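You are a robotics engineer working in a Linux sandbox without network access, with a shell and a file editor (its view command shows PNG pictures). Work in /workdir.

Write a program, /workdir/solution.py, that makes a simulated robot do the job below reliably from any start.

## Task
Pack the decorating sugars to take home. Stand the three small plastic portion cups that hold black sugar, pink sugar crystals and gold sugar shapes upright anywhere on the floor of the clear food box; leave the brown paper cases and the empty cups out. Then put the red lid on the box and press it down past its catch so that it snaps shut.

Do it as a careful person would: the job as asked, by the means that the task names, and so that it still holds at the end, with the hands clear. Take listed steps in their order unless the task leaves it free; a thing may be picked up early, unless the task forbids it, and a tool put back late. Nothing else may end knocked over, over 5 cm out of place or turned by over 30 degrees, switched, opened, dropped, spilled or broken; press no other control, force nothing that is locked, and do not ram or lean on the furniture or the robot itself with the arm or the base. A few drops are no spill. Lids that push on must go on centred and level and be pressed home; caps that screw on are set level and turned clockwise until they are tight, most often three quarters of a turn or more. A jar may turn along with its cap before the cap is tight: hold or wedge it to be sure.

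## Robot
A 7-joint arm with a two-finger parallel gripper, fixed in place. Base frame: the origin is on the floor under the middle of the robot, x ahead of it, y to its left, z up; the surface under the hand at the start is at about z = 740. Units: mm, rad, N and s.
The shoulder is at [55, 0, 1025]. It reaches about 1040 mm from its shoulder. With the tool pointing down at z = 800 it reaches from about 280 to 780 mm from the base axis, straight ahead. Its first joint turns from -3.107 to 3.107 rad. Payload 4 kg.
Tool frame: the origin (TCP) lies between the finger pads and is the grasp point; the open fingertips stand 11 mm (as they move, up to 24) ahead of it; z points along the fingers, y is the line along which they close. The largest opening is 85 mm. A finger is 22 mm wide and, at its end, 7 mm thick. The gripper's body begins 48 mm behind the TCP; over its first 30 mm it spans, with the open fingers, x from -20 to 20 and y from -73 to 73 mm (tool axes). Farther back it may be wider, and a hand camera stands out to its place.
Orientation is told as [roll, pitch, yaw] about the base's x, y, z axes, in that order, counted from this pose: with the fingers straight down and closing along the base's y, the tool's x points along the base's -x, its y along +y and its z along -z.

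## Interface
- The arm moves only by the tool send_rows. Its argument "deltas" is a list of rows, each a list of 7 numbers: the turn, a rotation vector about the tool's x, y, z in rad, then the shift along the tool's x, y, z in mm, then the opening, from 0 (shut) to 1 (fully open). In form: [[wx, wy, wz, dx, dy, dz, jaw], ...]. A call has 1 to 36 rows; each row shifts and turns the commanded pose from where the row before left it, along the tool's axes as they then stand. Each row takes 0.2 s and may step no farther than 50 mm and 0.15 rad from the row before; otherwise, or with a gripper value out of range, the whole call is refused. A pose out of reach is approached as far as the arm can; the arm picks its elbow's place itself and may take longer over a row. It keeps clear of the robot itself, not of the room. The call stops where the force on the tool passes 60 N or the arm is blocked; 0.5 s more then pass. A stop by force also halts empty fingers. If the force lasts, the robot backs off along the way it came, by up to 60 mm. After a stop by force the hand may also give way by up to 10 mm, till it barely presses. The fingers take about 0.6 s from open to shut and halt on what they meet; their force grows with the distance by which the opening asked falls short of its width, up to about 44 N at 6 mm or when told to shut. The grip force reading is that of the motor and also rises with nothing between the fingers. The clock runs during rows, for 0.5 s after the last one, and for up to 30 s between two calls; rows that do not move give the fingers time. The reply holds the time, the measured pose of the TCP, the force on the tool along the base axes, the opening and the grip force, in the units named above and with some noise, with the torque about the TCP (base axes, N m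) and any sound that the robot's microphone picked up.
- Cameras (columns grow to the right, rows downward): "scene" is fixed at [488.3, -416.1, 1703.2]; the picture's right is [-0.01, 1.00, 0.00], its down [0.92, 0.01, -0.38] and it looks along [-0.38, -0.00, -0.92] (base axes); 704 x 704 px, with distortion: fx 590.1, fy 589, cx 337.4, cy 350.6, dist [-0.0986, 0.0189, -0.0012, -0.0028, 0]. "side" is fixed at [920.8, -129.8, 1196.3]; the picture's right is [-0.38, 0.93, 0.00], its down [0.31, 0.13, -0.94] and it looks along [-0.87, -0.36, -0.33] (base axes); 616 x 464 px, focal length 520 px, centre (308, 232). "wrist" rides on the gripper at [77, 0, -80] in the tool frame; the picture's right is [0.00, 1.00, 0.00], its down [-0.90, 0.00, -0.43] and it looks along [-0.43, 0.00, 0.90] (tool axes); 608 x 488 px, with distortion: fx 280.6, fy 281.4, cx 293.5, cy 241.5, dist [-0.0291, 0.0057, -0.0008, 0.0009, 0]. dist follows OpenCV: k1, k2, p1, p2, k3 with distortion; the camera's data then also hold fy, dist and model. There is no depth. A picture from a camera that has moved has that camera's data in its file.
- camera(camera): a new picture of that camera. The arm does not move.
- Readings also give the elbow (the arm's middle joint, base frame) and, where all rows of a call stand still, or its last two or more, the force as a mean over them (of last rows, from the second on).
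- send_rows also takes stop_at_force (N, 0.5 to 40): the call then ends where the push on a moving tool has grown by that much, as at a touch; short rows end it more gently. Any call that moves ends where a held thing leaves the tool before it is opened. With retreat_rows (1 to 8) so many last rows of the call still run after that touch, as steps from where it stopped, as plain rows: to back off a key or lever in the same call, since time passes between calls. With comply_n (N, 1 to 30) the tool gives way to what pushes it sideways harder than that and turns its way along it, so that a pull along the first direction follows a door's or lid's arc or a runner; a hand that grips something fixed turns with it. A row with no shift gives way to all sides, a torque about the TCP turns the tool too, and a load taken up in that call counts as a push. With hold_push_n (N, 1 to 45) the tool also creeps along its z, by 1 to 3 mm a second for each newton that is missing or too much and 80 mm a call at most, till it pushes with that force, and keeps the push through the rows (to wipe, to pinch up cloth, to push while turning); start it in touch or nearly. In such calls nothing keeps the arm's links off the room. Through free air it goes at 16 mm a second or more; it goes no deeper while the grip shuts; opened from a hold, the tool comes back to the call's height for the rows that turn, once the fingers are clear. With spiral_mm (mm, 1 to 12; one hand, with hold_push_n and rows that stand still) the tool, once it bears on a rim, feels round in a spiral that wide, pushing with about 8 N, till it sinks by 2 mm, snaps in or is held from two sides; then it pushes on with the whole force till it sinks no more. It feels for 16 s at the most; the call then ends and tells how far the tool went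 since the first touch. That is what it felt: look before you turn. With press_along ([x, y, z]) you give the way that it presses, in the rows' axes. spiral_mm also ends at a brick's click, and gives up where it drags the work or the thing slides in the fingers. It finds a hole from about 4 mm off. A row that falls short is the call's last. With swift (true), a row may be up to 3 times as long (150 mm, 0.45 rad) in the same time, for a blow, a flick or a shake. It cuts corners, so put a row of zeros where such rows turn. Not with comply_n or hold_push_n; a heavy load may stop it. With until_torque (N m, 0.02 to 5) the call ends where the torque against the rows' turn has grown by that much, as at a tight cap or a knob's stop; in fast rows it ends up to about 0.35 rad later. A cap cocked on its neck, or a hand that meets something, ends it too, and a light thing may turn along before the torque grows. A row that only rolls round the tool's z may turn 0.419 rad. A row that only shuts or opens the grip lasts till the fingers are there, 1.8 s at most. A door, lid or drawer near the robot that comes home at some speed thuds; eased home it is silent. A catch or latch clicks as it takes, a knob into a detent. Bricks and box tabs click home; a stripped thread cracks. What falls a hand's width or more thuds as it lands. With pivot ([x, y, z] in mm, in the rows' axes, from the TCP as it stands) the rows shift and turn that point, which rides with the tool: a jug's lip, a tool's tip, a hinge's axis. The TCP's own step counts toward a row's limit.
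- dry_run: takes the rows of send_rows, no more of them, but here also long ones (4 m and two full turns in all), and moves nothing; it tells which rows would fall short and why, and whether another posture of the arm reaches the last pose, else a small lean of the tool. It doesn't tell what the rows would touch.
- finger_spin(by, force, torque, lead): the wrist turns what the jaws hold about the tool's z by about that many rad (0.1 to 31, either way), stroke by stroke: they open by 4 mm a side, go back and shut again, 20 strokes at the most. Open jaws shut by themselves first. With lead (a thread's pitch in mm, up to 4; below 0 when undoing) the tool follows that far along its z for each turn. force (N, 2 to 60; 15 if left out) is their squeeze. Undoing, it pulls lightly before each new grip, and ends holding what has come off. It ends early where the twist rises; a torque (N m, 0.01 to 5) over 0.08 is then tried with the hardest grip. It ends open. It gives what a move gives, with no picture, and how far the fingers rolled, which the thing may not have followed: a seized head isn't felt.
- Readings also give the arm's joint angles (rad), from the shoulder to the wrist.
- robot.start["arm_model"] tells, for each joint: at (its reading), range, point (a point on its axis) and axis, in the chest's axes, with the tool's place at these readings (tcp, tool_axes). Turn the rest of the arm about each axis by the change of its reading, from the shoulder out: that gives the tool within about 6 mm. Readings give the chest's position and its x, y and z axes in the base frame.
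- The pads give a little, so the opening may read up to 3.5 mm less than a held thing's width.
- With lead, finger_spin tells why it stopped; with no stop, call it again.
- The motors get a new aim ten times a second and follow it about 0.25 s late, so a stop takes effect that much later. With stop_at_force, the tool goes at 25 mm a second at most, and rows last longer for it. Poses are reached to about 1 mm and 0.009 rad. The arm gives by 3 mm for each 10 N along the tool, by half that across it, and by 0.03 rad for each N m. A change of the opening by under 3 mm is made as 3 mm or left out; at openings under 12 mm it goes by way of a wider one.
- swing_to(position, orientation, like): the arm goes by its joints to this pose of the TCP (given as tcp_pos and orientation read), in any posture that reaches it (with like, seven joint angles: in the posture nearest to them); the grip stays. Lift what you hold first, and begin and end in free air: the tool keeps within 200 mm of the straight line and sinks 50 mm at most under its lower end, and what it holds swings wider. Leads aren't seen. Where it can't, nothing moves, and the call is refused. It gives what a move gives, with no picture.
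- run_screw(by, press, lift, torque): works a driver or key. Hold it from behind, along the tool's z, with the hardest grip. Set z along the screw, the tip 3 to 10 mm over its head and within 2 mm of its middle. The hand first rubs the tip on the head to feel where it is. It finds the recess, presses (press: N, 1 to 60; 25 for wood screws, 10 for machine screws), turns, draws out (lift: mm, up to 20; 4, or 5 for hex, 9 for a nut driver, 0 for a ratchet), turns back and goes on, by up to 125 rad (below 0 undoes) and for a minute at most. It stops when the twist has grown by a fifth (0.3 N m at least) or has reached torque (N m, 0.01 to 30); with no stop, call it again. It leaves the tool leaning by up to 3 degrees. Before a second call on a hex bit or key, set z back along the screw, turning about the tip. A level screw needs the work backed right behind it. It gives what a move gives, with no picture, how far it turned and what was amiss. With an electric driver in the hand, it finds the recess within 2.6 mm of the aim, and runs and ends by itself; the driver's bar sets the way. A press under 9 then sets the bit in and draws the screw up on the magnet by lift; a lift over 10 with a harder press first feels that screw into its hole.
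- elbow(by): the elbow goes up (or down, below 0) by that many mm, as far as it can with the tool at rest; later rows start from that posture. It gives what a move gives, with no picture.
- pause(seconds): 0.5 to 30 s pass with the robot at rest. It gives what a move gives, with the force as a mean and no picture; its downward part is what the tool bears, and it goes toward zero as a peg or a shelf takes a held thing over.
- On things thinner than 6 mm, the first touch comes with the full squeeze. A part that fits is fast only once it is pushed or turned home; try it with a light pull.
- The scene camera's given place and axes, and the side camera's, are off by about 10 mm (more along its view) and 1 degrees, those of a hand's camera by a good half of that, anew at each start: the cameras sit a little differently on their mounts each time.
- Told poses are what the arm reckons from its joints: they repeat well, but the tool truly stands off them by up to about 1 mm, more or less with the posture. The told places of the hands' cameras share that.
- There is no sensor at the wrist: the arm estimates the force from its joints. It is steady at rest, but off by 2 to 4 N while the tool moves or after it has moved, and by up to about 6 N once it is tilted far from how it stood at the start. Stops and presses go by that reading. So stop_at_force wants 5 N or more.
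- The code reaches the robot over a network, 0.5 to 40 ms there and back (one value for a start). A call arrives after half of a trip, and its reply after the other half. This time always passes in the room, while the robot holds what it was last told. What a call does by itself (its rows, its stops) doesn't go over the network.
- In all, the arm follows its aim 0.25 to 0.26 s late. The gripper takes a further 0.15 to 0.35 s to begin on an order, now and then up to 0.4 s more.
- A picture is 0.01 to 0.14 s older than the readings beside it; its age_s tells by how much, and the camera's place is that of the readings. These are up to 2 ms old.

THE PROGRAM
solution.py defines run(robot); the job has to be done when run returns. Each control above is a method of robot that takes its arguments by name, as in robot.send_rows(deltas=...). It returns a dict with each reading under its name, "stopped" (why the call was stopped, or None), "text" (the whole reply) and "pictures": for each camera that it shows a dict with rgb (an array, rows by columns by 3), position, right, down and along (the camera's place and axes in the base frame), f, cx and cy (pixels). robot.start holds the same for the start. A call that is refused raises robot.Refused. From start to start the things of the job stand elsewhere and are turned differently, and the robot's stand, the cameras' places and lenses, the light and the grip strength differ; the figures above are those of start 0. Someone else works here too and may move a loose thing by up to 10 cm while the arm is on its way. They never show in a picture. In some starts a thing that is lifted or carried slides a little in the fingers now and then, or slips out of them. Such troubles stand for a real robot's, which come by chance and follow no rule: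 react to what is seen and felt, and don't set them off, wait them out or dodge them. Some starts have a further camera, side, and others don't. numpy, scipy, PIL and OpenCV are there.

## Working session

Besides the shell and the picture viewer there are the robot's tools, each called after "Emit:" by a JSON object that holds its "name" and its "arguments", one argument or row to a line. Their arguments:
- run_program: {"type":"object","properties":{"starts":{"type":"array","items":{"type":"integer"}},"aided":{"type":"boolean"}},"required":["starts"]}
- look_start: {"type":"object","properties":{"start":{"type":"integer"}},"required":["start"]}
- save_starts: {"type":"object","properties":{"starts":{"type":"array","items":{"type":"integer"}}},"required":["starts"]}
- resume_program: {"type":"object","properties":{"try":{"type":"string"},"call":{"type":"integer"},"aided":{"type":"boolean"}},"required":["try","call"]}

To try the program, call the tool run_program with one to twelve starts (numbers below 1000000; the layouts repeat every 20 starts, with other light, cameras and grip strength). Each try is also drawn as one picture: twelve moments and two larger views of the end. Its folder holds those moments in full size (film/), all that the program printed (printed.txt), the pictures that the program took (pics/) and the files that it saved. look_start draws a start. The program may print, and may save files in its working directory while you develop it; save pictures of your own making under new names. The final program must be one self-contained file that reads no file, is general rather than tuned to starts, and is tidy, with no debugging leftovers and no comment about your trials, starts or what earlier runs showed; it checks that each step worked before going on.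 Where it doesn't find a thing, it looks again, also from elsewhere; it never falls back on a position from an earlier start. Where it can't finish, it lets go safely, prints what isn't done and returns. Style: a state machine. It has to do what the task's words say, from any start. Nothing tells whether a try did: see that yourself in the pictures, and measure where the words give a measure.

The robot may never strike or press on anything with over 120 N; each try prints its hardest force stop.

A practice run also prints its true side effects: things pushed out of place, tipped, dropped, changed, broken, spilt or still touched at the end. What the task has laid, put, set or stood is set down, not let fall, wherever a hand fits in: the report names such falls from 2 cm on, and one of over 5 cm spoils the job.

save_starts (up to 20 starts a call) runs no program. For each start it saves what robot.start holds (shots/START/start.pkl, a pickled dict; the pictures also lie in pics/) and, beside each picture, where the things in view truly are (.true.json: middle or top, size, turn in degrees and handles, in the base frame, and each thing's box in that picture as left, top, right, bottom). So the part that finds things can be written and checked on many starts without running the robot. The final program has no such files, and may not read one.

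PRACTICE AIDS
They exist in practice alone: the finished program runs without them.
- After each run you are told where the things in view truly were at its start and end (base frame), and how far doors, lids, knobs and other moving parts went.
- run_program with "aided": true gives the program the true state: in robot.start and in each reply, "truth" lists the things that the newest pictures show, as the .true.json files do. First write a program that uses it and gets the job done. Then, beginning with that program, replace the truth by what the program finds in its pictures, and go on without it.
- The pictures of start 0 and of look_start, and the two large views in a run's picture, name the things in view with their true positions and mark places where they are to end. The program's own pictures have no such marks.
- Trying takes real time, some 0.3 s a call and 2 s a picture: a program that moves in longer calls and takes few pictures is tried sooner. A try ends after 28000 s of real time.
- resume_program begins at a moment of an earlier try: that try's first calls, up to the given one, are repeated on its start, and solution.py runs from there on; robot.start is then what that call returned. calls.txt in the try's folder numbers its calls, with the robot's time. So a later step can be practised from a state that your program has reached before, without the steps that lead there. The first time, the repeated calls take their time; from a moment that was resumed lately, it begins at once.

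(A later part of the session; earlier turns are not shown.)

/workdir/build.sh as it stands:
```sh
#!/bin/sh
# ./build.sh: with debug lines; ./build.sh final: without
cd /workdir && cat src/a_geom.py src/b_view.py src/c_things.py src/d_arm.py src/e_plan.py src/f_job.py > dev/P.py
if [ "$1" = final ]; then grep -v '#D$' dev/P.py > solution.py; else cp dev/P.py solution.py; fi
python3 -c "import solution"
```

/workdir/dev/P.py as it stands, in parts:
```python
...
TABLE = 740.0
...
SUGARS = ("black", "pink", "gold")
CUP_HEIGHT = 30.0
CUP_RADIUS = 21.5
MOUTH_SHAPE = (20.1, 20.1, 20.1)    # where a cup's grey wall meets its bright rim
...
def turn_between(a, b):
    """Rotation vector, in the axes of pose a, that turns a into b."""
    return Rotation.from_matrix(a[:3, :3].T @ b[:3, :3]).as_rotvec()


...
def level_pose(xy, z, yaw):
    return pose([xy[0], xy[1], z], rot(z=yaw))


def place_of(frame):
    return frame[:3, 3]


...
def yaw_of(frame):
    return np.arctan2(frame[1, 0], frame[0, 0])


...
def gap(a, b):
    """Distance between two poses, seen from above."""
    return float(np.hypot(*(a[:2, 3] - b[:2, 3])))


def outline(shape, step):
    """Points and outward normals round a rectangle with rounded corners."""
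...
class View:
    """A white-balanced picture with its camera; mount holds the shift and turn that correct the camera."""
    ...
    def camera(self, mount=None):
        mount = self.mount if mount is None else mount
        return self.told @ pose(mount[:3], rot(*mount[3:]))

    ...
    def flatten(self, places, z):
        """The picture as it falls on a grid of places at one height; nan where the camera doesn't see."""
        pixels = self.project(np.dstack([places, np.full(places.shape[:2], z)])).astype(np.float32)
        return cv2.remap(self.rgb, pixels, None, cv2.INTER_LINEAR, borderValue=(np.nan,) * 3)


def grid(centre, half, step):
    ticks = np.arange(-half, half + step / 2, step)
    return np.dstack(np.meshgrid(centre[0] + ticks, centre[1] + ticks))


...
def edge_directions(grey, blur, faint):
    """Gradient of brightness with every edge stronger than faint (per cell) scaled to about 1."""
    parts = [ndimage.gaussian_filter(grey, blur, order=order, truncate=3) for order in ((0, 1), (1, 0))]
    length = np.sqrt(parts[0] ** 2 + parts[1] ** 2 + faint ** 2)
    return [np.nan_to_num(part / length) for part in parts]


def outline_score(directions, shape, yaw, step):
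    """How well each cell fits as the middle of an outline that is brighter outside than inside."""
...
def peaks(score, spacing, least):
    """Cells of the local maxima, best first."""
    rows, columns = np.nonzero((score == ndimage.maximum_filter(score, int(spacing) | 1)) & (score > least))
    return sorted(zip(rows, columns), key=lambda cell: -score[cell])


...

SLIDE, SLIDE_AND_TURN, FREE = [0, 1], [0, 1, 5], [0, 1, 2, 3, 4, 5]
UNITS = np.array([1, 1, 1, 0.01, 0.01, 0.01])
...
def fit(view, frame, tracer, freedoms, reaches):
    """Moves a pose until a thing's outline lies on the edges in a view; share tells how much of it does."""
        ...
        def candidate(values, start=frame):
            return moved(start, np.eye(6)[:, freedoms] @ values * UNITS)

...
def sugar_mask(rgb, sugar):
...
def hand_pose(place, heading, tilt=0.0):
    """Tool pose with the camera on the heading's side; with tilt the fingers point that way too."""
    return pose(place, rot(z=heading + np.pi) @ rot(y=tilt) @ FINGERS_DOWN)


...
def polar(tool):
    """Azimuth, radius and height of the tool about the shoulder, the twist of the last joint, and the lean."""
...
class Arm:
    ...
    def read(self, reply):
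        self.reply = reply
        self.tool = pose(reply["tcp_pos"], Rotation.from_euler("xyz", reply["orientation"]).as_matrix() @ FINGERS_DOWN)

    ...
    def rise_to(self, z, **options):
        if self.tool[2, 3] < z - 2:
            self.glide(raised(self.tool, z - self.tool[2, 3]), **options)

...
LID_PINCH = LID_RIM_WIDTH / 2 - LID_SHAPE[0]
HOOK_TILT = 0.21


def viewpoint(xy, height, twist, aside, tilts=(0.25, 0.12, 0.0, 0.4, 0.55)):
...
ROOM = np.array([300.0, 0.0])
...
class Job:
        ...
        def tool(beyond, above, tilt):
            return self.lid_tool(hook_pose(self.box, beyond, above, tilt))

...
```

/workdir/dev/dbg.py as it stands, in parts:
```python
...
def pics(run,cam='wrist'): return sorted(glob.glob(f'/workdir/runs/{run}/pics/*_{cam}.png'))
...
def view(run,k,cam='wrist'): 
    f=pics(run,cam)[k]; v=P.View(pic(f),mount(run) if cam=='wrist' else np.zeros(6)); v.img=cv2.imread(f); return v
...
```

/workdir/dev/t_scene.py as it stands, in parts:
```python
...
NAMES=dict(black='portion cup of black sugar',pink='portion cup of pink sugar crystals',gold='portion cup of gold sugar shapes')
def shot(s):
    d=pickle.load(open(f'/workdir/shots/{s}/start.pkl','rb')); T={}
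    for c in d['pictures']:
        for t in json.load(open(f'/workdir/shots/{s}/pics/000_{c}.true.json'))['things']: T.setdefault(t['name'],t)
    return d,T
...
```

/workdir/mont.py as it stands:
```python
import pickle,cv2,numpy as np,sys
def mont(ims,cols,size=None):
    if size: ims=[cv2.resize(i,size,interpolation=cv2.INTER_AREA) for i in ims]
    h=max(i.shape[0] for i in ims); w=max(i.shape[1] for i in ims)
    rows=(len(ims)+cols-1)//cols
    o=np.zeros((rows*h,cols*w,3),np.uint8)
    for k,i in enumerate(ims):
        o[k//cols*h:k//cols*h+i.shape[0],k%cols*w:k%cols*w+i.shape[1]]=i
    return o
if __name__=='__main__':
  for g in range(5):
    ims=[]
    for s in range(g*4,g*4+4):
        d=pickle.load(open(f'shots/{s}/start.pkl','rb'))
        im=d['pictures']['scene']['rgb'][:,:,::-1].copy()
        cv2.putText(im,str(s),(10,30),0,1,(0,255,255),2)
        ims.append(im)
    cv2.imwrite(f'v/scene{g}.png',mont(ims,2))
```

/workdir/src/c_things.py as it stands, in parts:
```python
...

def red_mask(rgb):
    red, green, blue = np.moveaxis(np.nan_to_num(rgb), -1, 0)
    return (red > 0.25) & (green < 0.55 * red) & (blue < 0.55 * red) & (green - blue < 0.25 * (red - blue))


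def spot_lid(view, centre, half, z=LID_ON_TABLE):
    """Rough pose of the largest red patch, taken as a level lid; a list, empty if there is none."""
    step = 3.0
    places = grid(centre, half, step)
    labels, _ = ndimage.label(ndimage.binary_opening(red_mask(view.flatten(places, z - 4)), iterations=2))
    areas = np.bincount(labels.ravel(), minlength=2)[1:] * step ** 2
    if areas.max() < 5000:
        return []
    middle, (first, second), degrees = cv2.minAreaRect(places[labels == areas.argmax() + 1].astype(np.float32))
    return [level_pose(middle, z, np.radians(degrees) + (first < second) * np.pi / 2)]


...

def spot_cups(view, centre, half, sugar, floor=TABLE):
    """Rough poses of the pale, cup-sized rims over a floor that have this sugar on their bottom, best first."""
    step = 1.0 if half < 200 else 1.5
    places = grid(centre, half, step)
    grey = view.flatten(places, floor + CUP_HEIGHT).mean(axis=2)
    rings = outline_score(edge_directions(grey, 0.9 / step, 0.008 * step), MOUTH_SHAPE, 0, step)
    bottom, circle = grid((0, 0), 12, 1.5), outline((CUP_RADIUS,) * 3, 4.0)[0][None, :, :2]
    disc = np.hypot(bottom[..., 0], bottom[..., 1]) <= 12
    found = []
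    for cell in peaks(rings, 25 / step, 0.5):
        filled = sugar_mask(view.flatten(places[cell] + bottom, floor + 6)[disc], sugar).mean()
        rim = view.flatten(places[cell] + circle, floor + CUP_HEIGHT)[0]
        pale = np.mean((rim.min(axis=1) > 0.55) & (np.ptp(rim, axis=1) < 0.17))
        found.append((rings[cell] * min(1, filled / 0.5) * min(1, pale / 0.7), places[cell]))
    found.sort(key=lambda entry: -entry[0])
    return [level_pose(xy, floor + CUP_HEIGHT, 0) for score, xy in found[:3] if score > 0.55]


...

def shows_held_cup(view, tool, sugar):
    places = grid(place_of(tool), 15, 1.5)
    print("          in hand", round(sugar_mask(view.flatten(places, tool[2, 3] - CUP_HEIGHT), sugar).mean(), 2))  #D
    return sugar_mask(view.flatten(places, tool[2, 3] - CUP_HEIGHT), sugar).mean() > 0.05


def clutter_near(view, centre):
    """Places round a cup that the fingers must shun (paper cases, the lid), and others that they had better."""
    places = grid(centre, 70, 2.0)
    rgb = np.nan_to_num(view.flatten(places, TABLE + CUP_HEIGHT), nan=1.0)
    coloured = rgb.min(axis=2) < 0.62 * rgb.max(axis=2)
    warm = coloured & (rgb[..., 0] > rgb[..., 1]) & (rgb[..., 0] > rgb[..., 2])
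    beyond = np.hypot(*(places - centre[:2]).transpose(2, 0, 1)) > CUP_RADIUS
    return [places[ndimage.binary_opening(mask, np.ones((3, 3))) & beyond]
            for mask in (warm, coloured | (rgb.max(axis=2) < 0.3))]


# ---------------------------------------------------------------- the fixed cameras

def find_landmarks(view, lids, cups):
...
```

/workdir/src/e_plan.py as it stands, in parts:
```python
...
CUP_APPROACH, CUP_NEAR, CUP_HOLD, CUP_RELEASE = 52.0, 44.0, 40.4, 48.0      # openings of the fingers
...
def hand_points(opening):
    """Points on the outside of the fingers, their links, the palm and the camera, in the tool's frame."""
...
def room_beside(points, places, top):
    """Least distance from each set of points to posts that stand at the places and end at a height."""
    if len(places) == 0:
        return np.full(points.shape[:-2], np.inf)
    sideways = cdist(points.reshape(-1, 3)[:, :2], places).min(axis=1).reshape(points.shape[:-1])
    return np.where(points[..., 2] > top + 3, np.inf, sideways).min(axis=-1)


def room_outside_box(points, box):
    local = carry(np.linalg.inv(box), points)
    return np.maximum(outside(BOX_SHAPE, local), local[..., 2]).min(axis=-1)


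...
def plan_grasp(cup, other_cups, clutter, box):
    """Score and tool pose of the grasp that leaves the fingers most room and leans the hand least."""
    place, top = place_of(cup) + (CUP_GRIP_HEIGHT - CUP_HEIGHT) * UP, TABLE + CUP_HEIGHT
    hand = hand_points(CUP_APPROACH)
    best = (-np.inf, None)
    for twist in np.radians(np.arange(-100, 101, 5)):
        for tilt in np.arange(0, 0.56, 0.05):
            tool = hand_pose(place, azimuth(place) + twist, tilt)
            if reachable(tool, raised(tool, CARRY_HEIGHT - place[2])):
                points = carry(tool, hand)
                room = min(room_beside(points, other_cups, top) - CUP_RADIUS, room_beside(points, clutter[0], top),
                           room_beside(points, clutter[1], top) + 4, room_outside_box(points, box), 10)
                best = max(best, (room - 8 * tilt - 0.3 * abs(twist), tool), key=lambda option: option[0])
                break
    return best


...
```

View /workdir/v/a.png

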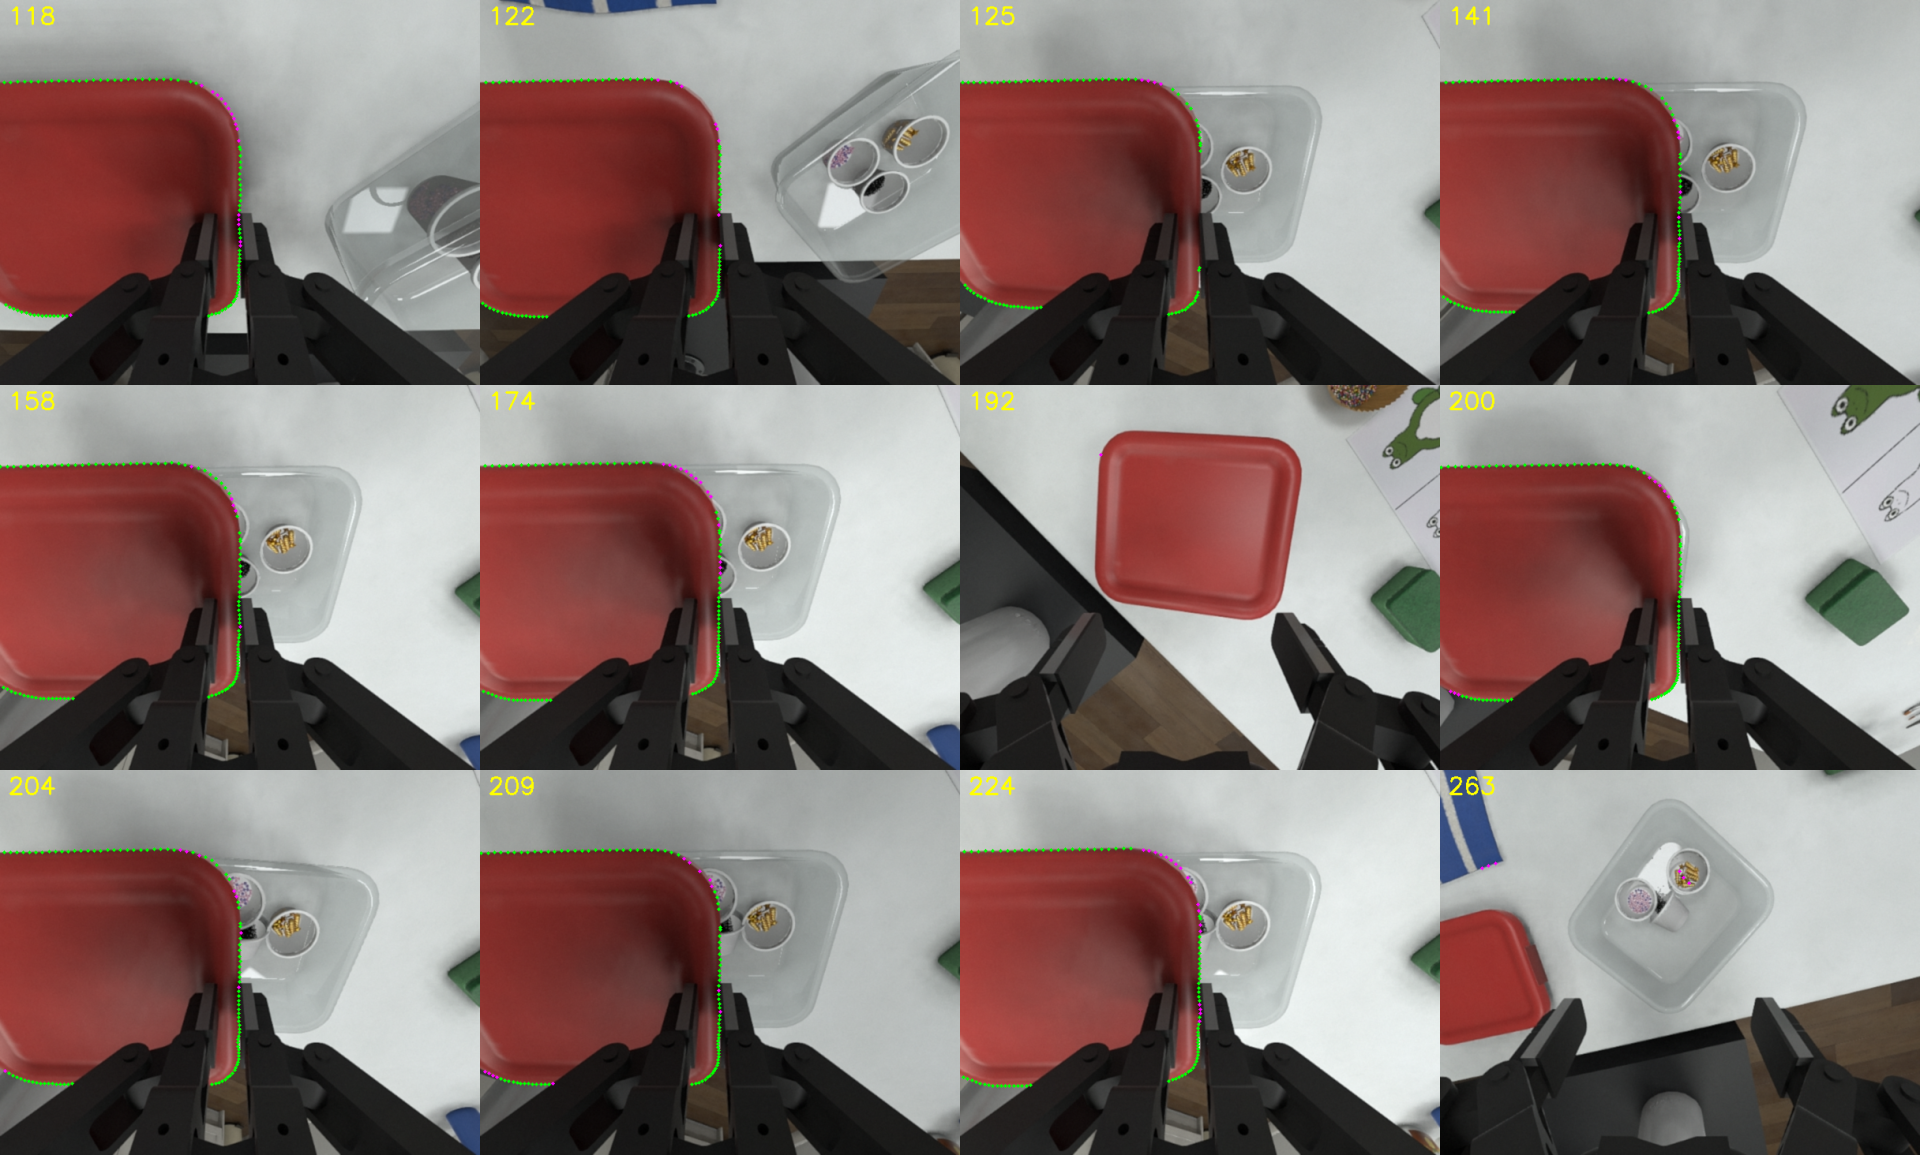

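```bash
cd /workdir && sed -n 147,162p runs/021_start101/calls.txt | tr '\n' ';'; cat > dev/e16.py <<'E'
def tr(r):
    return [(t['name'][:9],*t['centre'],t.get('yaw'),t.get('tilt')) for n in ('portion cup of black sugar','take-home box','lid') for t in r['truth'] if t['name']==n]
def run(robot):
    a=Arm(robot); a.jaw=0
    print(place_of(a.tool),robot.start['force'],tr(robot.start))
    for c in ('side','scene'):
        if c in robot.start['pictures'] or 1:
            try: robot.camera(camera=c)
            except Exception as e: pass
    print(tr(robot.pause(seconds=.5)))
E
cat dev/P.py dev/e16.py > solution.py
```

```text
147 216.8 s camera;148 218.6 s send_rows;149 220.7 s send_rows;150 221.9 s send_rows;151 223.9 s send_rows;152 226.8 s send_rows;153 228.0 s send_rows;154 230.9 s send_rows;155 232.1 s send_rows;156 235.0 s send_rows;157 236.1 s send_rows;158 237.3 s send_rows;159 237.8 s send_rows;160 239.2 s send_rows;161 240.5 s send_rows;162 242.3 s send_rows;
```

Emit:
{"name": "resume_program", "arguments": {
  "try": "021_start101",
  "call": 151,
  "aided": true
}}

```text
start 101: the program ran to its end; ended at 225 s after 3 calls; force stops 0; side effects: box/cap is still touched; picture: runs/023_start101/film.png
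truly, at the start (base frame, mm): portion cup of black sugar middle [647.0, -67.0, 755.0], turned 90.0 degrees; box top [327.0, -37.0, 744.0], turned -49.0 degrees; portion cup of pink sugar crystals middle [675.0, -27.0, 755.0], turned 90.0 degrees; portion cup of gold sugar shapes middle [674.0, 182.0, 755.0], turned -172.0 degrees; take-home box middle [327.0, -37.0, 774.0], turned -49.0 degrees; wiping cloth middle [542.0, 188.0, 741.0], its own corners [[626.0, 98.0, 742.0], [631.0, 267.0, 742.0], [463.0, 274.0, 741.0], [458.0, 105.0, 741.0]], 100% lying open; lid middle [330.0, 190.0, 758.0], turned 90.0 degrees; pan of teal food paint middle [684.0, 350.0, 747.0], turned 78.0 degrees; baking case of sugar pearls middle [612.0, 33.0, 755.0], turned 90.0 degrees; pan of pink food paint middle [710.0, 432.0, 747.0], turned 98.0 degrees; pan of yellow food paint middle [678.0, 497.0, 747.0], turned 115.0 degrees; baking case of rainbow sprinkles middle [574.0, -47.0, 755.0], turned 90.0 degrees; teaspoon middle [330.0, 535.0, 747.0], turned -180.0 degrees
truly, at the end (base frame, mm): portion cup of black sugar middle [319.0, -74.0, 759.0], turned 102.0 degrees; box top [338.0, -58.0, 744.0], turned -54.0 degrees; portion cup of pink sugar crystals middle [354.0, -35.0, 759.0], turned 65.0 degrees; portion cup of gold sugar shapes middle [369.0, -92.0, 759.0], turned 120.0 degrees; take-home box middle [338.0, -58.0, 774.0], turned -54.0 degrees; lid middle [340.0, -50.0, 821.0], turned 131.0 degrees; baking case of rainbow sprinkles middle [574.0, -47.0, 755.0], turned 90.0 degrees; table sponge middle [487.0, -315.0, 756.0]; frog pattern card middle [605.0, -200.0, 740.0], its own corners [[675.0, -308.0, 740.0], [676.0, -92.0, 740.0], [536.0, -92.0, 740.0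], [535.0, -308.0, 740.0]], 100% lying open; baking case of sugar pearls middle [612.0, 33.0, 755.0], turned 90.0 degrees; wiping cloth middle [542.0, 188.0, 741.0], its own corners [[626.0, 98.0, 742.0], [631.0, 267.0, 742.0], [463.0, 274.0, 741.0], [458.0, 105.0, 741.0]], 100% lying open; yellow icing dollop middle [772.0, -6.0, 749.0]; baking case of mixed sprinkles middle [762.0, -251.0, 755.0], turned 90.0 degrees; painted cake middle [818.0, -115.0, 760.0]; used wooden palette middle [808.0, -63.0, 742.0], turned 90.0 degrees
[ 391.8 -103.3  856. ] [1.0, -0.6, -0.2] [('portion c', 319.0, -74.0, 759.0, 102.0, 0), ('take-home', 338.0, -58.0, 774.0, -54.0, 0), ('lid', 340.0, -50.0, 820.0, 131.0, 6)]
[('portion c', 319.0, -74.0, 759.0, 102.0, 0), ('take-home', 338.0, -58.0, 774.0, -54.0, 0), ('lid', 340.0, -50.0, 821.0, 131.0, 5)]
```

```bash
cd /workdir && python3 - <<'E'
def edit(p,*pairs):
    t=open(p).read()
    for a,b in pairs:
        assert t.count(a)==1,a
        t=t.replace(a,b)
    open(p,'w').write(t)
edit('src/b_view.py',
('SLIDE, SLIDE_AND_TURN, FREE = [0, 1], [0, 1, 5], [0, 1, 2, 3, 4, 5]','FREE = np.eye(6)            # freedoms of a fit: each row is a shift and turn that it may apply\nSLIDE, SLIDE_AND_TURN = FREE[[0, 1]], FREE[[0, 1, 5]]'),
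('np.eye(6)[:, freedoms] @ values * UNITS','values @ freedoms * UNITS'))
edit('src/e_plan.py',
('HOOK_TILT = 0.21\n','HOOK_TILT = 0.21\nIN_PINCH = np.vstack([FREE[[0, 1, 3, 5]], FREE[4] + LID_PINCH * UNITS[4] * FREE[2]])     # how a held lid can slide\n'))
E
cat > ed.py <<'E'
def edit(p,*pairs):
    p='/workdir/src/'+p; t=open(p).read()
    for a,b in pairs:
        assert t.count(a)==1,(t.count(a),a)
        t=t.replace(a,b)
    open(p,'w').write(t)
def between(p,a,b,new):
    p='/workdir/src/'+p; t=open(p).read(); i=t.index(a); j=t.index(b,i) if b else len(t)
    open(p,'w').write(t[:i]+new+t[j:])
E
./build.sh; cat > a.py <<'E'
import sys; sys.path.insert(0,'dev')
from dbg import *
from P import *
for run in ('021_start101','021_start102','021_start103','021_start104'):
  H=None
  for k,f in enumerate(pics(run)):
    v=view(run,k); T=tool(v)
    if T[2,3]<792:
        best=max((fit(v,level_pose((T@np.linalg.inv(hand_pose([LID_PINCH,0,20],h)))[:2,3],767,yaw_of(T@np.linalg.inv(hand_pose([LID_PINCH,0,20],h)))),trace_lid,SLIDE_AND_TURN,(12,6,2)) for h in (1.5708,-1.5708)),key=lambda f:f.share)
        H=np.linalg.inv(T)@best.frame; print(run,'pinch',round(best.share,2))
    if H is None or T[2,3]>890: continue
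    g=fit(v,T@H,trace_lid,IN_PINCH,(24,12,6,2)); d=np.linalg.inv(T@H)@g.frame
    if g.share>.3: print('  ',f[-13:-10],np.round(T[2,3]),place_of(d),np.degrees(turn_between(np.eye(4),d)),round(g.share,2))
E
python3 a.py
```

```text
021_start101 pinch 0.38
   118 787.0 [-0.08  0.01  0.33] [-0.1  -0.24  0.02] 0.4
   122 877.0 [-0.12  0.08  0.23] [ 0.19 -0.17  0.12] 0.4
   125 877.0 [ 0.25  0.11 -4.35] [0.19 3.16 0.13] 0.44
   141 873.0 [ 0.03  0.26 -0.46] [-1.72  0.33  0.04] 0.49
   158 874.0 [0.04 0.31 1.41] [-2.94 -1.04 -0.07] 0.5
   174 874.0 [0.04 0.38 3.02] [-4.   -2.23 -0.1 ] 0.49
   200 855.0 [ 0.06 -0.08  0.22] [-0.34 -0.16 -0.22] 0.43
   202 884.0 [ 0.1   0.15 -0.52] [-0.13  0.38 -0.11] 0.45
   204 870.0 [ 0.02  0.17 -0.67] [0.01 0.49 0.01] 0.45
   209 874.0 [-0.04  0.25 -0.63] [-0.07  0.46  0.02] 0.44
   224 872.0 [0.08 0.58 2.98] [-3.58 -2.2  -0.1 ] 0.47
   240 875.0 [-0.02  0.95  4.44] [-4.74 -3.29  0.06] 0.49
   255 875.0 [-0.07  1.42  5.5 ] [-5.96 -4.1   0.32] 0.5
021_start102 pinch 0.5
   128 787.0 [-0.08  0.    0.27] [-0.11 -0.2  -0.02] 0.55
   132 877.0 [-0.13 -0.03  0.33] [ 0.04 -0.24 -0.01] 0.54
   135 877.0 [-0.17 -0.12  0.12] [ 0.15 -0.09 -0.07] 0.51
021_start103 pinch 0.51
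   118 787.0 [-0.2   0.08  0.48] [-0.44 -0.35 -0.07] 0.55
   122 877.0 [-0.26  0.01  0.47] [-0.07 -0.34 -0.05] 0.52
021_start103 pinch 0.45
   136 787.0 [-0.11  0.06  0.5 ] [-0.29 -0.37 -0.03] 0.55
   141 877.0 [-0.17 -0.16  0.51] [ 0.06 -0.37 -0.1 ] 0.52
   143 877.0 [-0.04 -0.18 -1.85] [-0.44  1.35 -0.21] 0.57
021_start104 pinch 0.48
   129 787.0 [-0.13  0.    0.26] [-0.15 -0.19 -0.08] 0.5
   134 878.0 [-0.2  -0.21  0.18] [ 0.19 -0.13 -0.13] 0.5
   137 877.0 [ 0.02 -0.25  0.37] [-0.12 -0.27 -0.3 ] 0.51
```

```bash
cd /workdir && cat > a.py <<'E'
import sys; sys.path.insert(0,'dev')
from dbg import *
from P import *
run='021_start5'; F=pics(run); ims=[]
print(len(F))
for k in (1,2,3,4,5,6,7,8):
    im=cv2.imread(F[k]); cv2.putText(im,F[k][-13:-10],(10,30),0,1,(0,200,0),2); ims.append(im)
T=[(k,F[k][-13:-10],np.round(place_of(tool(view(run,k))))) for k in range(len(F))]
ks=[k for k,n,p in T if p[2]<880]
print([(k,n) for k,n,p in T if p[2]<880])
for k in range(ks[0],ks[0]+8):
    im=cv2.imread(F[k]); cv2.putText(im,F[k][-13:-10],(10,30),0,1,(0,200,0),2); ims.append(im)
cv2.imwrite('v/a.png',mont(ims,4,(456,366)))
E
python3 a.py
```

```text
48
[(27, '082'), (28, '084'), (29, '095'), (30, '098'), (34, '118')]
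```

View /workdir/v/a.png

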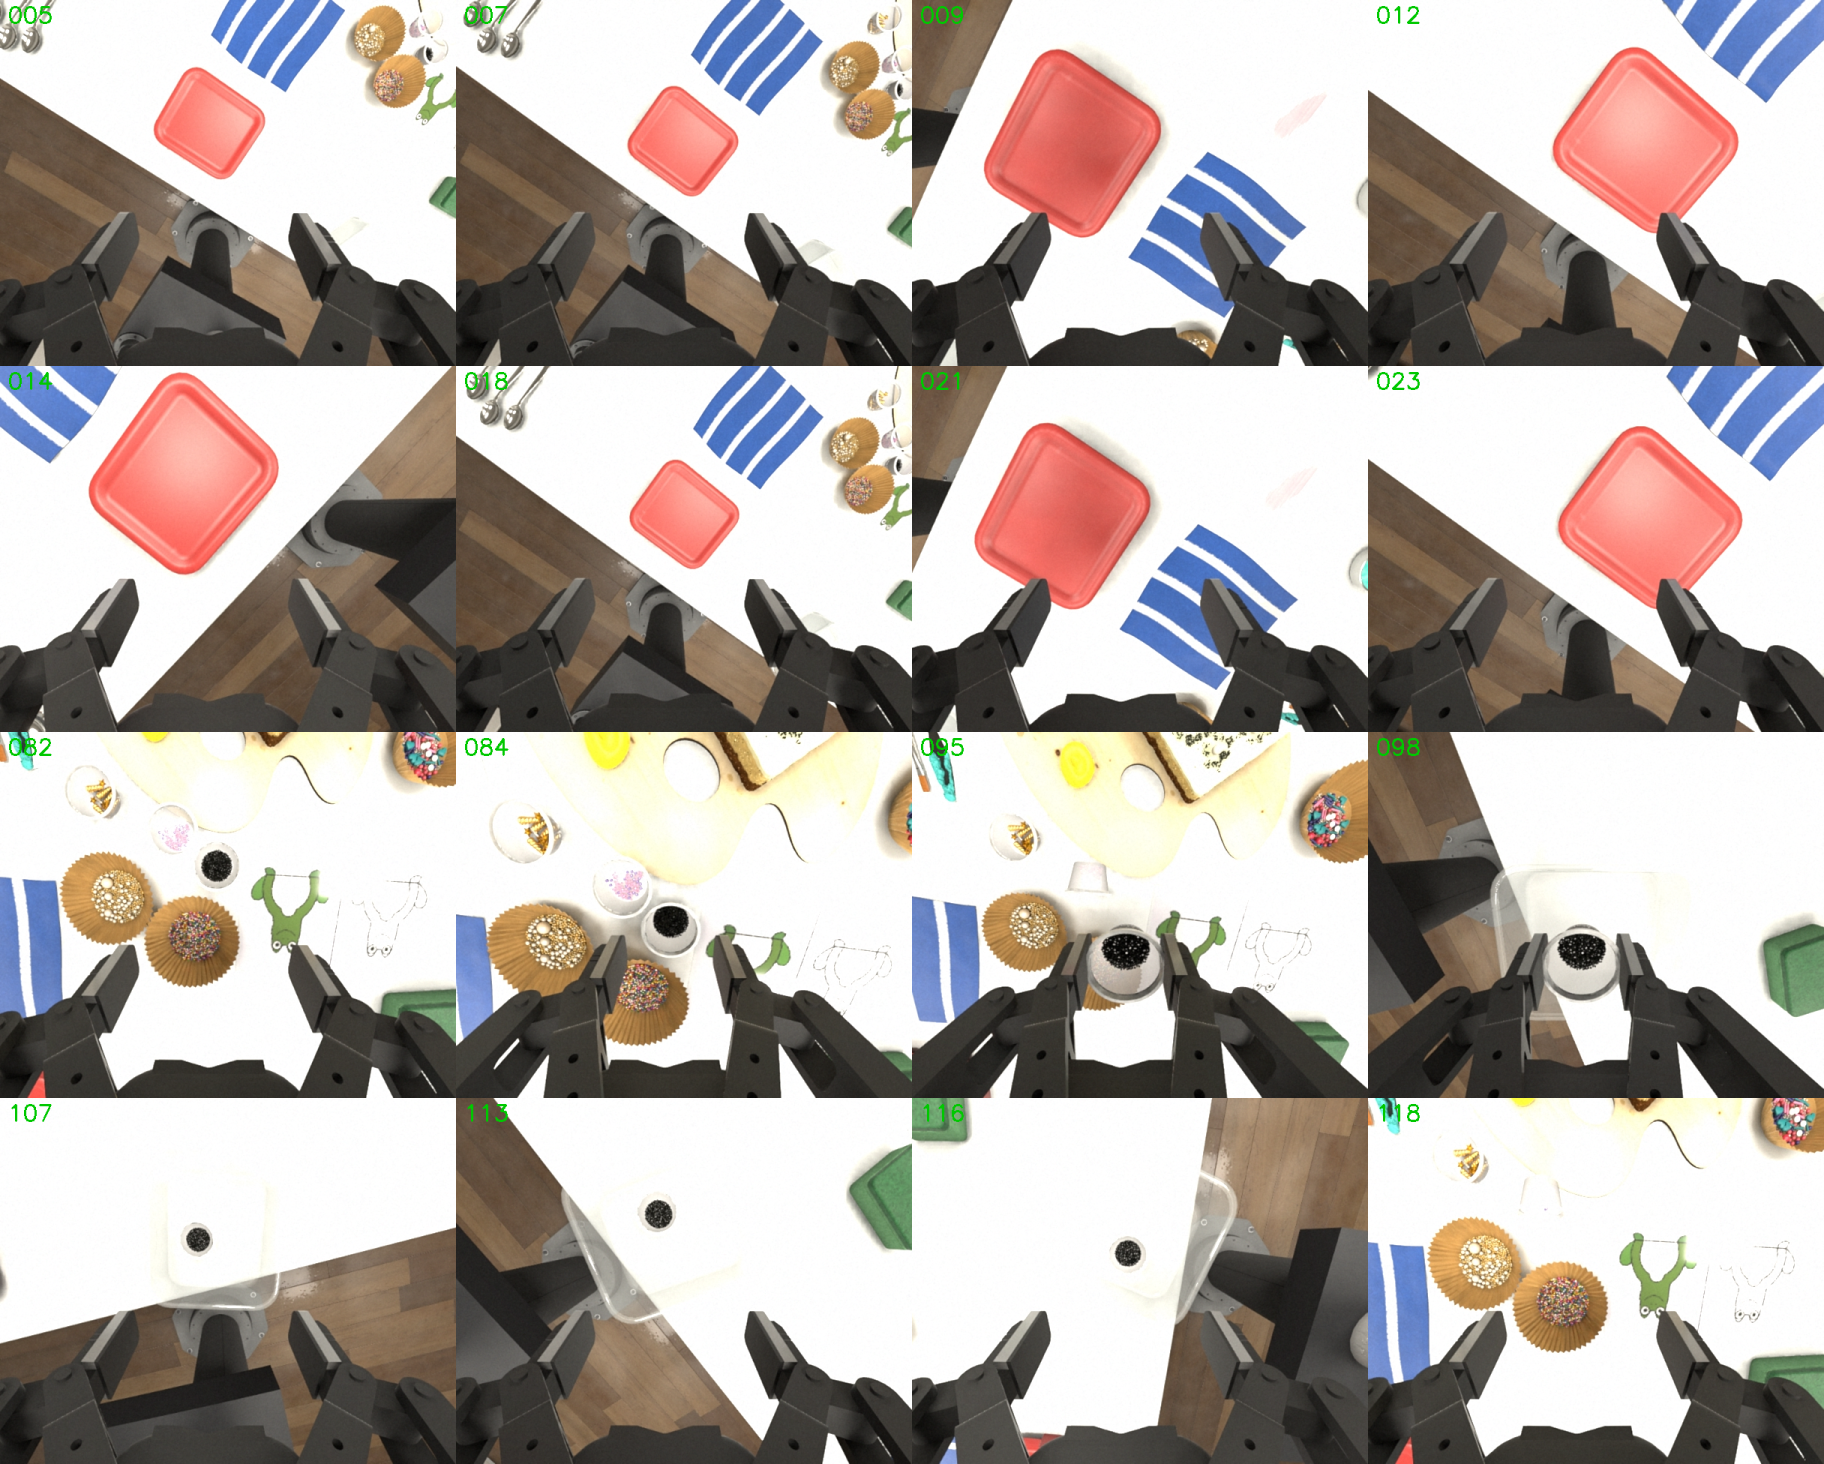

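```bash
cd /workdir && cat shots/*/pics/*.true.json | grep -o '"name": "[^"]*"' | sort | uniq -c | sort -rn | awk '{$2="";print}' | tr '\n' ';' | cut -c1-900; echo; cat > a.py <<'E'
import sys; sys.path.insert(0,'dev')
from dbg import *
from P import *
run='021_start5'; ims=[]
C={'black':(797,33),'pink':(825,73),'gold':(853,142)}
for k,cups,floor in ((26,C,740),(27,C,740),(28,C,740),(31,{'black':(412,-70)},744),(32,{'black':(412,-70)},744),(33,{'black':(412,-70)},744)):
    v=view(run,k)
    for s,c in cups.items():
        places=grid(c,30,1.0); rgb=v.flatten(places,floor+30); grey=rgb.mean(axis=2); o=[]
        for faint in (.008,.004,.002):
            r=outline_score(edge_directions(grey,.9,faint),MOUTH_SHAPE,0,1.0); cell=np.unravel_index(r.argmax(),r.shape); o.append((round(float(r.max()),2),(places[cell]-c).tolist()))
        b=grid((0,0),12,1.5); disc=np.hypot(b[...,0],b[...,1])<=12
        f=fit(v,level_pose(c,floor+30,0),trace_cup,SLIDE,(3,2))
        print(k,s,o,'fill',round(sugar_mask(v.flatten(c+b,floor+6)[disc],s).mean(),2),'fit',round(f.share,2),f.frame[:2,3]-c)
        ims.append(cv2.resize(np.clip((np.nan_to_num(rgb[...,::-1])-.7)*800,0,255).astype(np.uint8),(240,240),interpolation=cv2.INTER_CUBIC))
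cv2.imwrite('v/a.png',mont(ims,6))
E
python3 a.py
```

```text
120  "take-home box";120  "portion cup of pink sugar crystals";120  "portion cup of gold sugar shapes";120  "portion cup of black sugar";120  "box";72  "lid";72  "baking case of rainbow sprinkles";69  "table sponge";57  "teaspoon";57  "baking case of sugar pearls";54  "wiping cloth";48  "frog pattern card";15  "baking case of mixed sprinkles";12  "pan of teal food paint";9  "pan of yellow food paint";9  "pan of pink food paint";6  "yellow icing dollop";6  "used wooden palette";6  "painted cake";3  "side plate";3  "pink icing dollop";3  "paper towel";3  "kitchen cleaner spray";3  "kitchen cleaner spray trigger";3  "flat paint brush";

26 black [(0.64, [1.0, 0.0]), (0.76, [0.0, -1.0]), (0.85, [0.0, 0.0])] fill 0.98 fit 0.42 [1.59 0.07]
26 pink [(0.23, [0.0, 0.0]), (0.32, [0.0, 0.0]), (0.41, [0.0, 0.0])] fill 0.23 fit 0.2 [-1.68 -0.89]
26 gold [(0.43, [0.0, 1.0]), (0.52, [0.0, 1.0]), (0.6, [0.0, 1.0])] fill 0.59 fit 0.28 [0.1  1.61]
27 black [(0.9, [1.0, 0.0]), (0.94, [1.0, 0.0]), (0.96, [1.0, 0.0])] fill 1.0 fit 0.7 [0.84 0.35]
27 pink [(0.65, [1.0, 0.0]), (0.71, [1.0, 0.0]), (0.76, [1.0, 0.0])] fill 0.58 fit 0.5 [0.16 0.35]
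27 gold [(0.92, [0.0, 0.0]), (0.95, [0.0, 0.0]), (0.96, [0.0, 0.0])] fill 0.54 fit 0.58 [-0.59 -0.13]
28 black [(0.9, [1.0, 0.0]), (0.91, [1.0, 0.0]), (0.91, [1.0, 0.0])] fill 1.0 fit 0.84 [ 0.9 -0.2]
28 pink [(0.72, [1.0, 0.0]), (0.75, [1.0, 0.0]), (0.76, [1.0, 0.0])] fill 0.73 fit 0.77 [ 0.54 -0.52]
28 gold [(0.88, [0.0, 0.0]), (0.92, [0.0, 0.0]), (0.94, [0.0, 0.0])] fill 0.54 fit 0.59 [0.6  0.47]
31 black [(0.91, [0.0, -1.0]), (0.96, [0.0, -1.0]), (0.98, [1.0, 0.0])] fill 0.95 fit 0.55 [0.15 0.96]
32 black [(0.86, [0.0, 0.0]), (0.93, [0.0, 0.0]), (0.96, [0.0, 0.0])] fill 0.92 fit 0.47 [-0.47  1.46]
33 black [(0.81, [0.0, -1.0]), (0.9, [-1.0, -1.0]), (0.95, [-1.0, -1.0])] fill 0.93 fit 0.5 [-0.01  0.62]
```

View /workdir/v/a.png

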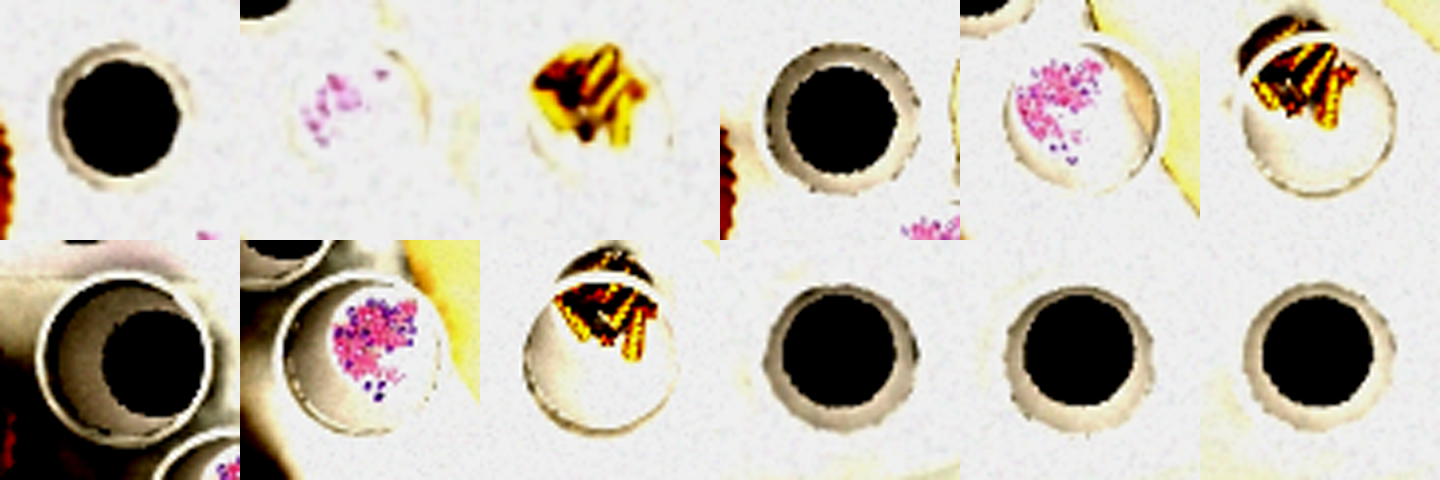

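```bash
cd /workdir && cat > a.py <<'E'
from ed import *
between('c_things.py','def red_mask(','def spot_lid(','''def red_mask(rgb, palest):
    red, green, blue = np.moveaxis(np.nan_to_num(rgb), -1, 0)
    return (red > 0.25) & (np.maximum(green, blue) < palest * red) & (green - blue < 0.25 * (red - blue))


''')
edit('c_things.py',
('''    labels, _ = ndimage.label(ndimage.binary_opening(red_mask(view.flatten(places, z - 4)), iterations=2))
''','''    red = red_mask(view.flatten(places, z - 4), 0.75 if view.washed_out else 0.6)
    labels, _ = ndimage.label(ndimage.binary_opening(ndimage.binary_fill_holes(red), iterations=2))
'''))
between('c_things.py','def spot_cups(','def shows_held_cup(','''def spot_rims(view, centre, half, floor=TABLE):
    """Scores and places of the pale, cup-sized rims over a floor."""
    step = 1.0 if half < 200 else 1.5
    places = grid(centre, half, step)
    grey = view.flatten(places, floor + CUP_HEIGHT).mean(axis=2)
    faint = 0.003 if view.washed_out else 0.008
    rings = outline_score(edge_directions(grey, 0.9 / step, faint * step), MOUTH_SHAPE, 0, step)
    circle = outline((CUP_RADIUS,) * 3, 4.0)[0][None, :, :2]
    for cell in peaks(rings, 25 / step, 0.45):
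        rim = view.flatten(places[cell] + circle, floor + CUP_HEIGHT)[0]
        pale = np.mean((rim.min(axis=1) > 0.55) & (np.ptp(rim, axis=1) < 0.17))
        yield rings[cell] * min(1, pale / 0.7), places[cell]


def spot_cups(view, centre, half, sugar, floor=TABLE):
    """Rough poses of the rims that have this sugar on their bottom, best first."""
    bottom = grid((0, 0), 12, 1.5)
    disc = np.hypot(bottom[..., 0], bottom[..., 1]) <= 12
    full, least = (0.35, 0.45) if view.washed_out else (0.5, 0.55)
    found = [(score * min(1, sugar_mask(view.flatten(xy + bottom, floor + 6)[disc], sugar).mean() / full), xy)
             for score, xy in spot_rims(view, centre, half, floor)]
    found.sort(key=lambda entry: -entry[0])
    return [level_pose(xy, floor + CUP_HEIGHT, 0) for score, xy in found[:3] if score > least]


def measure_cup(view, centre, half, sugar, floor=TABLE):
    """Pose of the rim of the upright cup with this sugar in a close view, or None."""
    for rough in spot_cups(view, centre, half, sugar, floor):
        found = fit(view, rough, trace_cup, SLIDE, (2, 2))
        if found.share > 0.3:
            return found.frame if gap(found.frame, rough) < 1.5 else rough
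    return None


''')
between('c_things.py','def clutter_near(','# ---------------------------------------------------------------- the fixed','''def clutter_near(view, centre):
    """Round a cup: the middles of other cups, places that the fingers must shun, and some that they had better."""
    rims = [xy for score, xy in spot_rims(view, centre, 90) if score > 0.55 and np.hypot(*(xy - centre[:2])) > 38]
    places = grid(centre, 70, 2.0)
    rgb = np.nan_to_num(view.flatten(places, TABLE + CUP_HEIGHT), nan=1.0)
    coloured = rgb.min(axis=2) < 0.62 * rgb.max(axis=2)
    warm = coloured & (rgb[..., 0] > rgb[..., 1]) & (rgb[..., 0] > rgb[..., 2])
    beyond = np.hypot(*(places - centre[:2]).transpose(2, 0, 1)) > CUP_RADIUS
    return rims, *[places[ndimage.binary_opening(mask, np.ones((3, 3))) & beyond]
                   for mask in (warm, coloured | (rgb.max(axis=2) < 0.3))]


''')
edit('e_plan.py',
('''    hand = hand_points(CUP_APPROACH)
    best''','''    rims, solid, doubtful = clutter
    hand = hand_points(CUP_APPROACH)
    best'''),
('''                room = min(room_beside(points, other_cups, top) - CUP_RADIUS, room_beside(points, clutter[0], top),
                           room_beside(points, clutter[1], top) + 4, room_outside_box(points, box), 10)
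''','''                room = min(room_beside(points, other_cups + rims, top) - CUP_RADIUS, room_beside(points, solid, top),
                           room_beside(points, doubtful, top) + 4, room_outside_box(points, box), 10)
'''))
E
python3 a.py; ./build.sh; cat > a.py <<'E'
import sys; sys.path.insert(0,'dev')
from t_scene import *
run='021_start5'
for k in range(1,9):
    v=view(run,k); r=spot_lid(v,(480,290),240)
    print(k,[(np.round(x[:2,3]).tolist(),round(np.degrees(yaw_of(x)))) for x in r],end=';')
print()
for k in (26,27,28,31,32,33):
    v=view(run,k); print(k,[(s,None if (c:=measure_cup(v,(825,73) if k<30 else (414,-93),100,s,740 if k<30 else 744)) is None else np.round(c[:2,3],1).tolist()) for s in SUGARS])
bad=0
for s in range(40):
    d,T=shot(s); a=Arm(type('R',(),dict(start=d))); 
    if s<20: print(s,np.round(polar(a.tool)[:4],1),np.round(d['joint angles'],1),end='\n' if s%2 else '   ')
    v=View(d['pictures']['scene'],np.zeros(6))
    for k,n in NAMES.items():
        r=spot_cups(v,ROOM,900,k); e=[round(np.hypot(*(x[:2,3]-T[n]['centre'][:2]))) for x in r]
        if not e or e[0]>45: print('   cup',s,k,e)
    if 'lid' in T:
        r=spot_lid(v,ROOM,900)
        if not r or np.hypot(*(r[0][:2,3]-T['lid']['centre'][:2]))>60: print('   lid',s)
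E
python3 a.py
```

```text
1 [([480.0, 290.0], 90)];2 [([480.0, 290.0], 90)];3 [([480.0, 288.0], 90)];4 [([482.0, 290.0], 90)];5 [([480.0, 290.0], 90)];6 [([480.0, 290.0], 90)];7 [([480.0, 290.0], 90)];8 [([482.0, 290.0], 90)];
26 [('black', [797.0, 32.0]), ('pink', None), ('gold', None)]
27 [('black', [797.8, 33.4]), ('pink', [825.2, 73.4]), ('gold', [852.4, 141.9])]
28 [('black', [797.9, 32.8]), ('pink', [825.5, 72.5]), ('gold', [853.5, 141.8])]
31 [('black', [412.5, -71.9]), ('pink', None), ('gold', None)]
32 [('black', [411.9, -68.6]), ('pink', None), ('gold', None)]
33 [('black', [411.3, -72.2]), ('pink', None), ('gold', None)]
0 [  -1.8  471.1 1043.8   -1.3] [-1.6  0.4  0.4  1.4 -0.1  1.4 -1.2]   1 [  -0.7  480.9 1089.9   -2.4] [-0.5  0.4  0.4  1.2 -0.1  1.5 -2.3]
2 [  -0.2  463.2 1045.5   -2.9] [ 0.3  0.4  0.8  1.4 -0.3  1.4 -2.6]   3 [  -0.7  405.4 1088.2   -2.4] [-0.6  0.2  0.2  1.5 -0.   1.4 -2.4]
4 [   0.9  460.4 1037.5    2.3] [ 0.8  0.4 -0.1  1.4  0.   1.3  2.2]   5 [  0.6 419.6 997.4   2.5] [ 0.4  0.3 -0.3  1.6  0.1  1.2  2.4]
6 [  -0.6  492.5 1026.7   -2.6] [-0.3  0.5  0.5  1.3 -0.2  1.4 -2.4]   7 [   0.8  415.7 1016.7    2.4] [ 0.7  0.3 -0.1  1.6  0.   1.2  2.3]
8 [  -0.2  484.5 1020.4   -3. ] [ 0.3  0.5  0.8  1.4 -0.4  1.4 -2.6]   9 [   0.5  406.4 1074.2    2.6] [ 0.1  0.3 -0.6  1.5  0.2  1.4  2.5]
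10 [  -0.4  403.6 1093.4   -2.8] [-0.   0.2  0.5  1.5 -0.1  1.5 -2.7]   11 [  -0.7  495.2 1065.6   -2.5] [-0.4  0.5  0.4  1.2 -0.2  1.5 -2.3]
12 [ -1.6 445.7 985.   -1.5] [-1.6  0.4  0.   1.6 -0.   1.2 -1.5]   13 [   0.9  414.5 1044.3    2.3] [ 0.8  0.3 -0.1  1.6  0.   1.3  2.2]
14 [  -0.9  421.  1065.2   -2.2] [-0.9  0.3  0.   1.5 -0.   1.4 -2.2]   15 [   1.7  465.4 1003.9    1.4] [ 1.6  0.4 -0.1  1.5  0.1  1.3  1.4]
16 [  0.7 398.7 996.6   2.4] [ 0.5  0.3 -0.2  1.7  0.1  1.2  2.4]   17 [  -0.8  400.7 1055.    -2.3] [-0.8  0.2  0.   1.6 -0.   1.3 -2.3]
18 [  -0.4  404.2 1076.    -2.7] [-0.   0.2  0.5  1.5 -0.1  1.4 -2.6]   19 [  0.9 444.6 988.8   2.3] [ 0.8  0.4 -0.1  1.6  0.   1.2  2.2]
```

```bash
cd /workdir && cat > a.py <<'E'
import sys; sys.path.insert(0,'dev')
from dbg import *
from P import *
for k in range(3): print(polar(tool(view('021_start104',k))))
ims=[cv2.imread(f) for f in sorted(glob.glob('runs/021_start104/film/*'))[:2]]+[cv2.imread(f) for f in sorted(glob.glob('runs/021_start104/pics/000_s*.png'))]
cv2.imwrite('v/a.png',mont(ims,4,(450,450)))
E
python3 a.py; head -12 runs/021_start104/calls.txt | tr '\n' ';'; cat > dev/e16.py <<'E'
def run(robot):
    a=Arm(robot); print(robot.start['text'][:700])
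    r=robot.dry_run(deltas=[[0,0,0,0,0,-16,1]]*3); print(r['text'][:500])
    try: a.rise_to(1070,speed=150)
    except Stopped as e: print(a.reply['text'][:900])
E
cat dev/P.py dev/e16.py > solution.py
```

```text
[   1.89  475.18 1015.56    1.25    0.      0.  ]
[   1.28  333.55 1053.56   -0.     -0.      0.25]
[   1.32  338.98 1052.51   -0.01    0.      0.25]
1 1.0 s send_rows;2 1.9 s send_rows;3 3.0 s send_rows;4 3.9 s send_rows;5 4.8 s send_rows;6 5.7 s send_rows;7 6.8 s send_rows;8 6.8 s camera;9 10.9 s send_rows;10 10.9 s camera;11 12.3 s send_rows;12 12.4 s camera;
```

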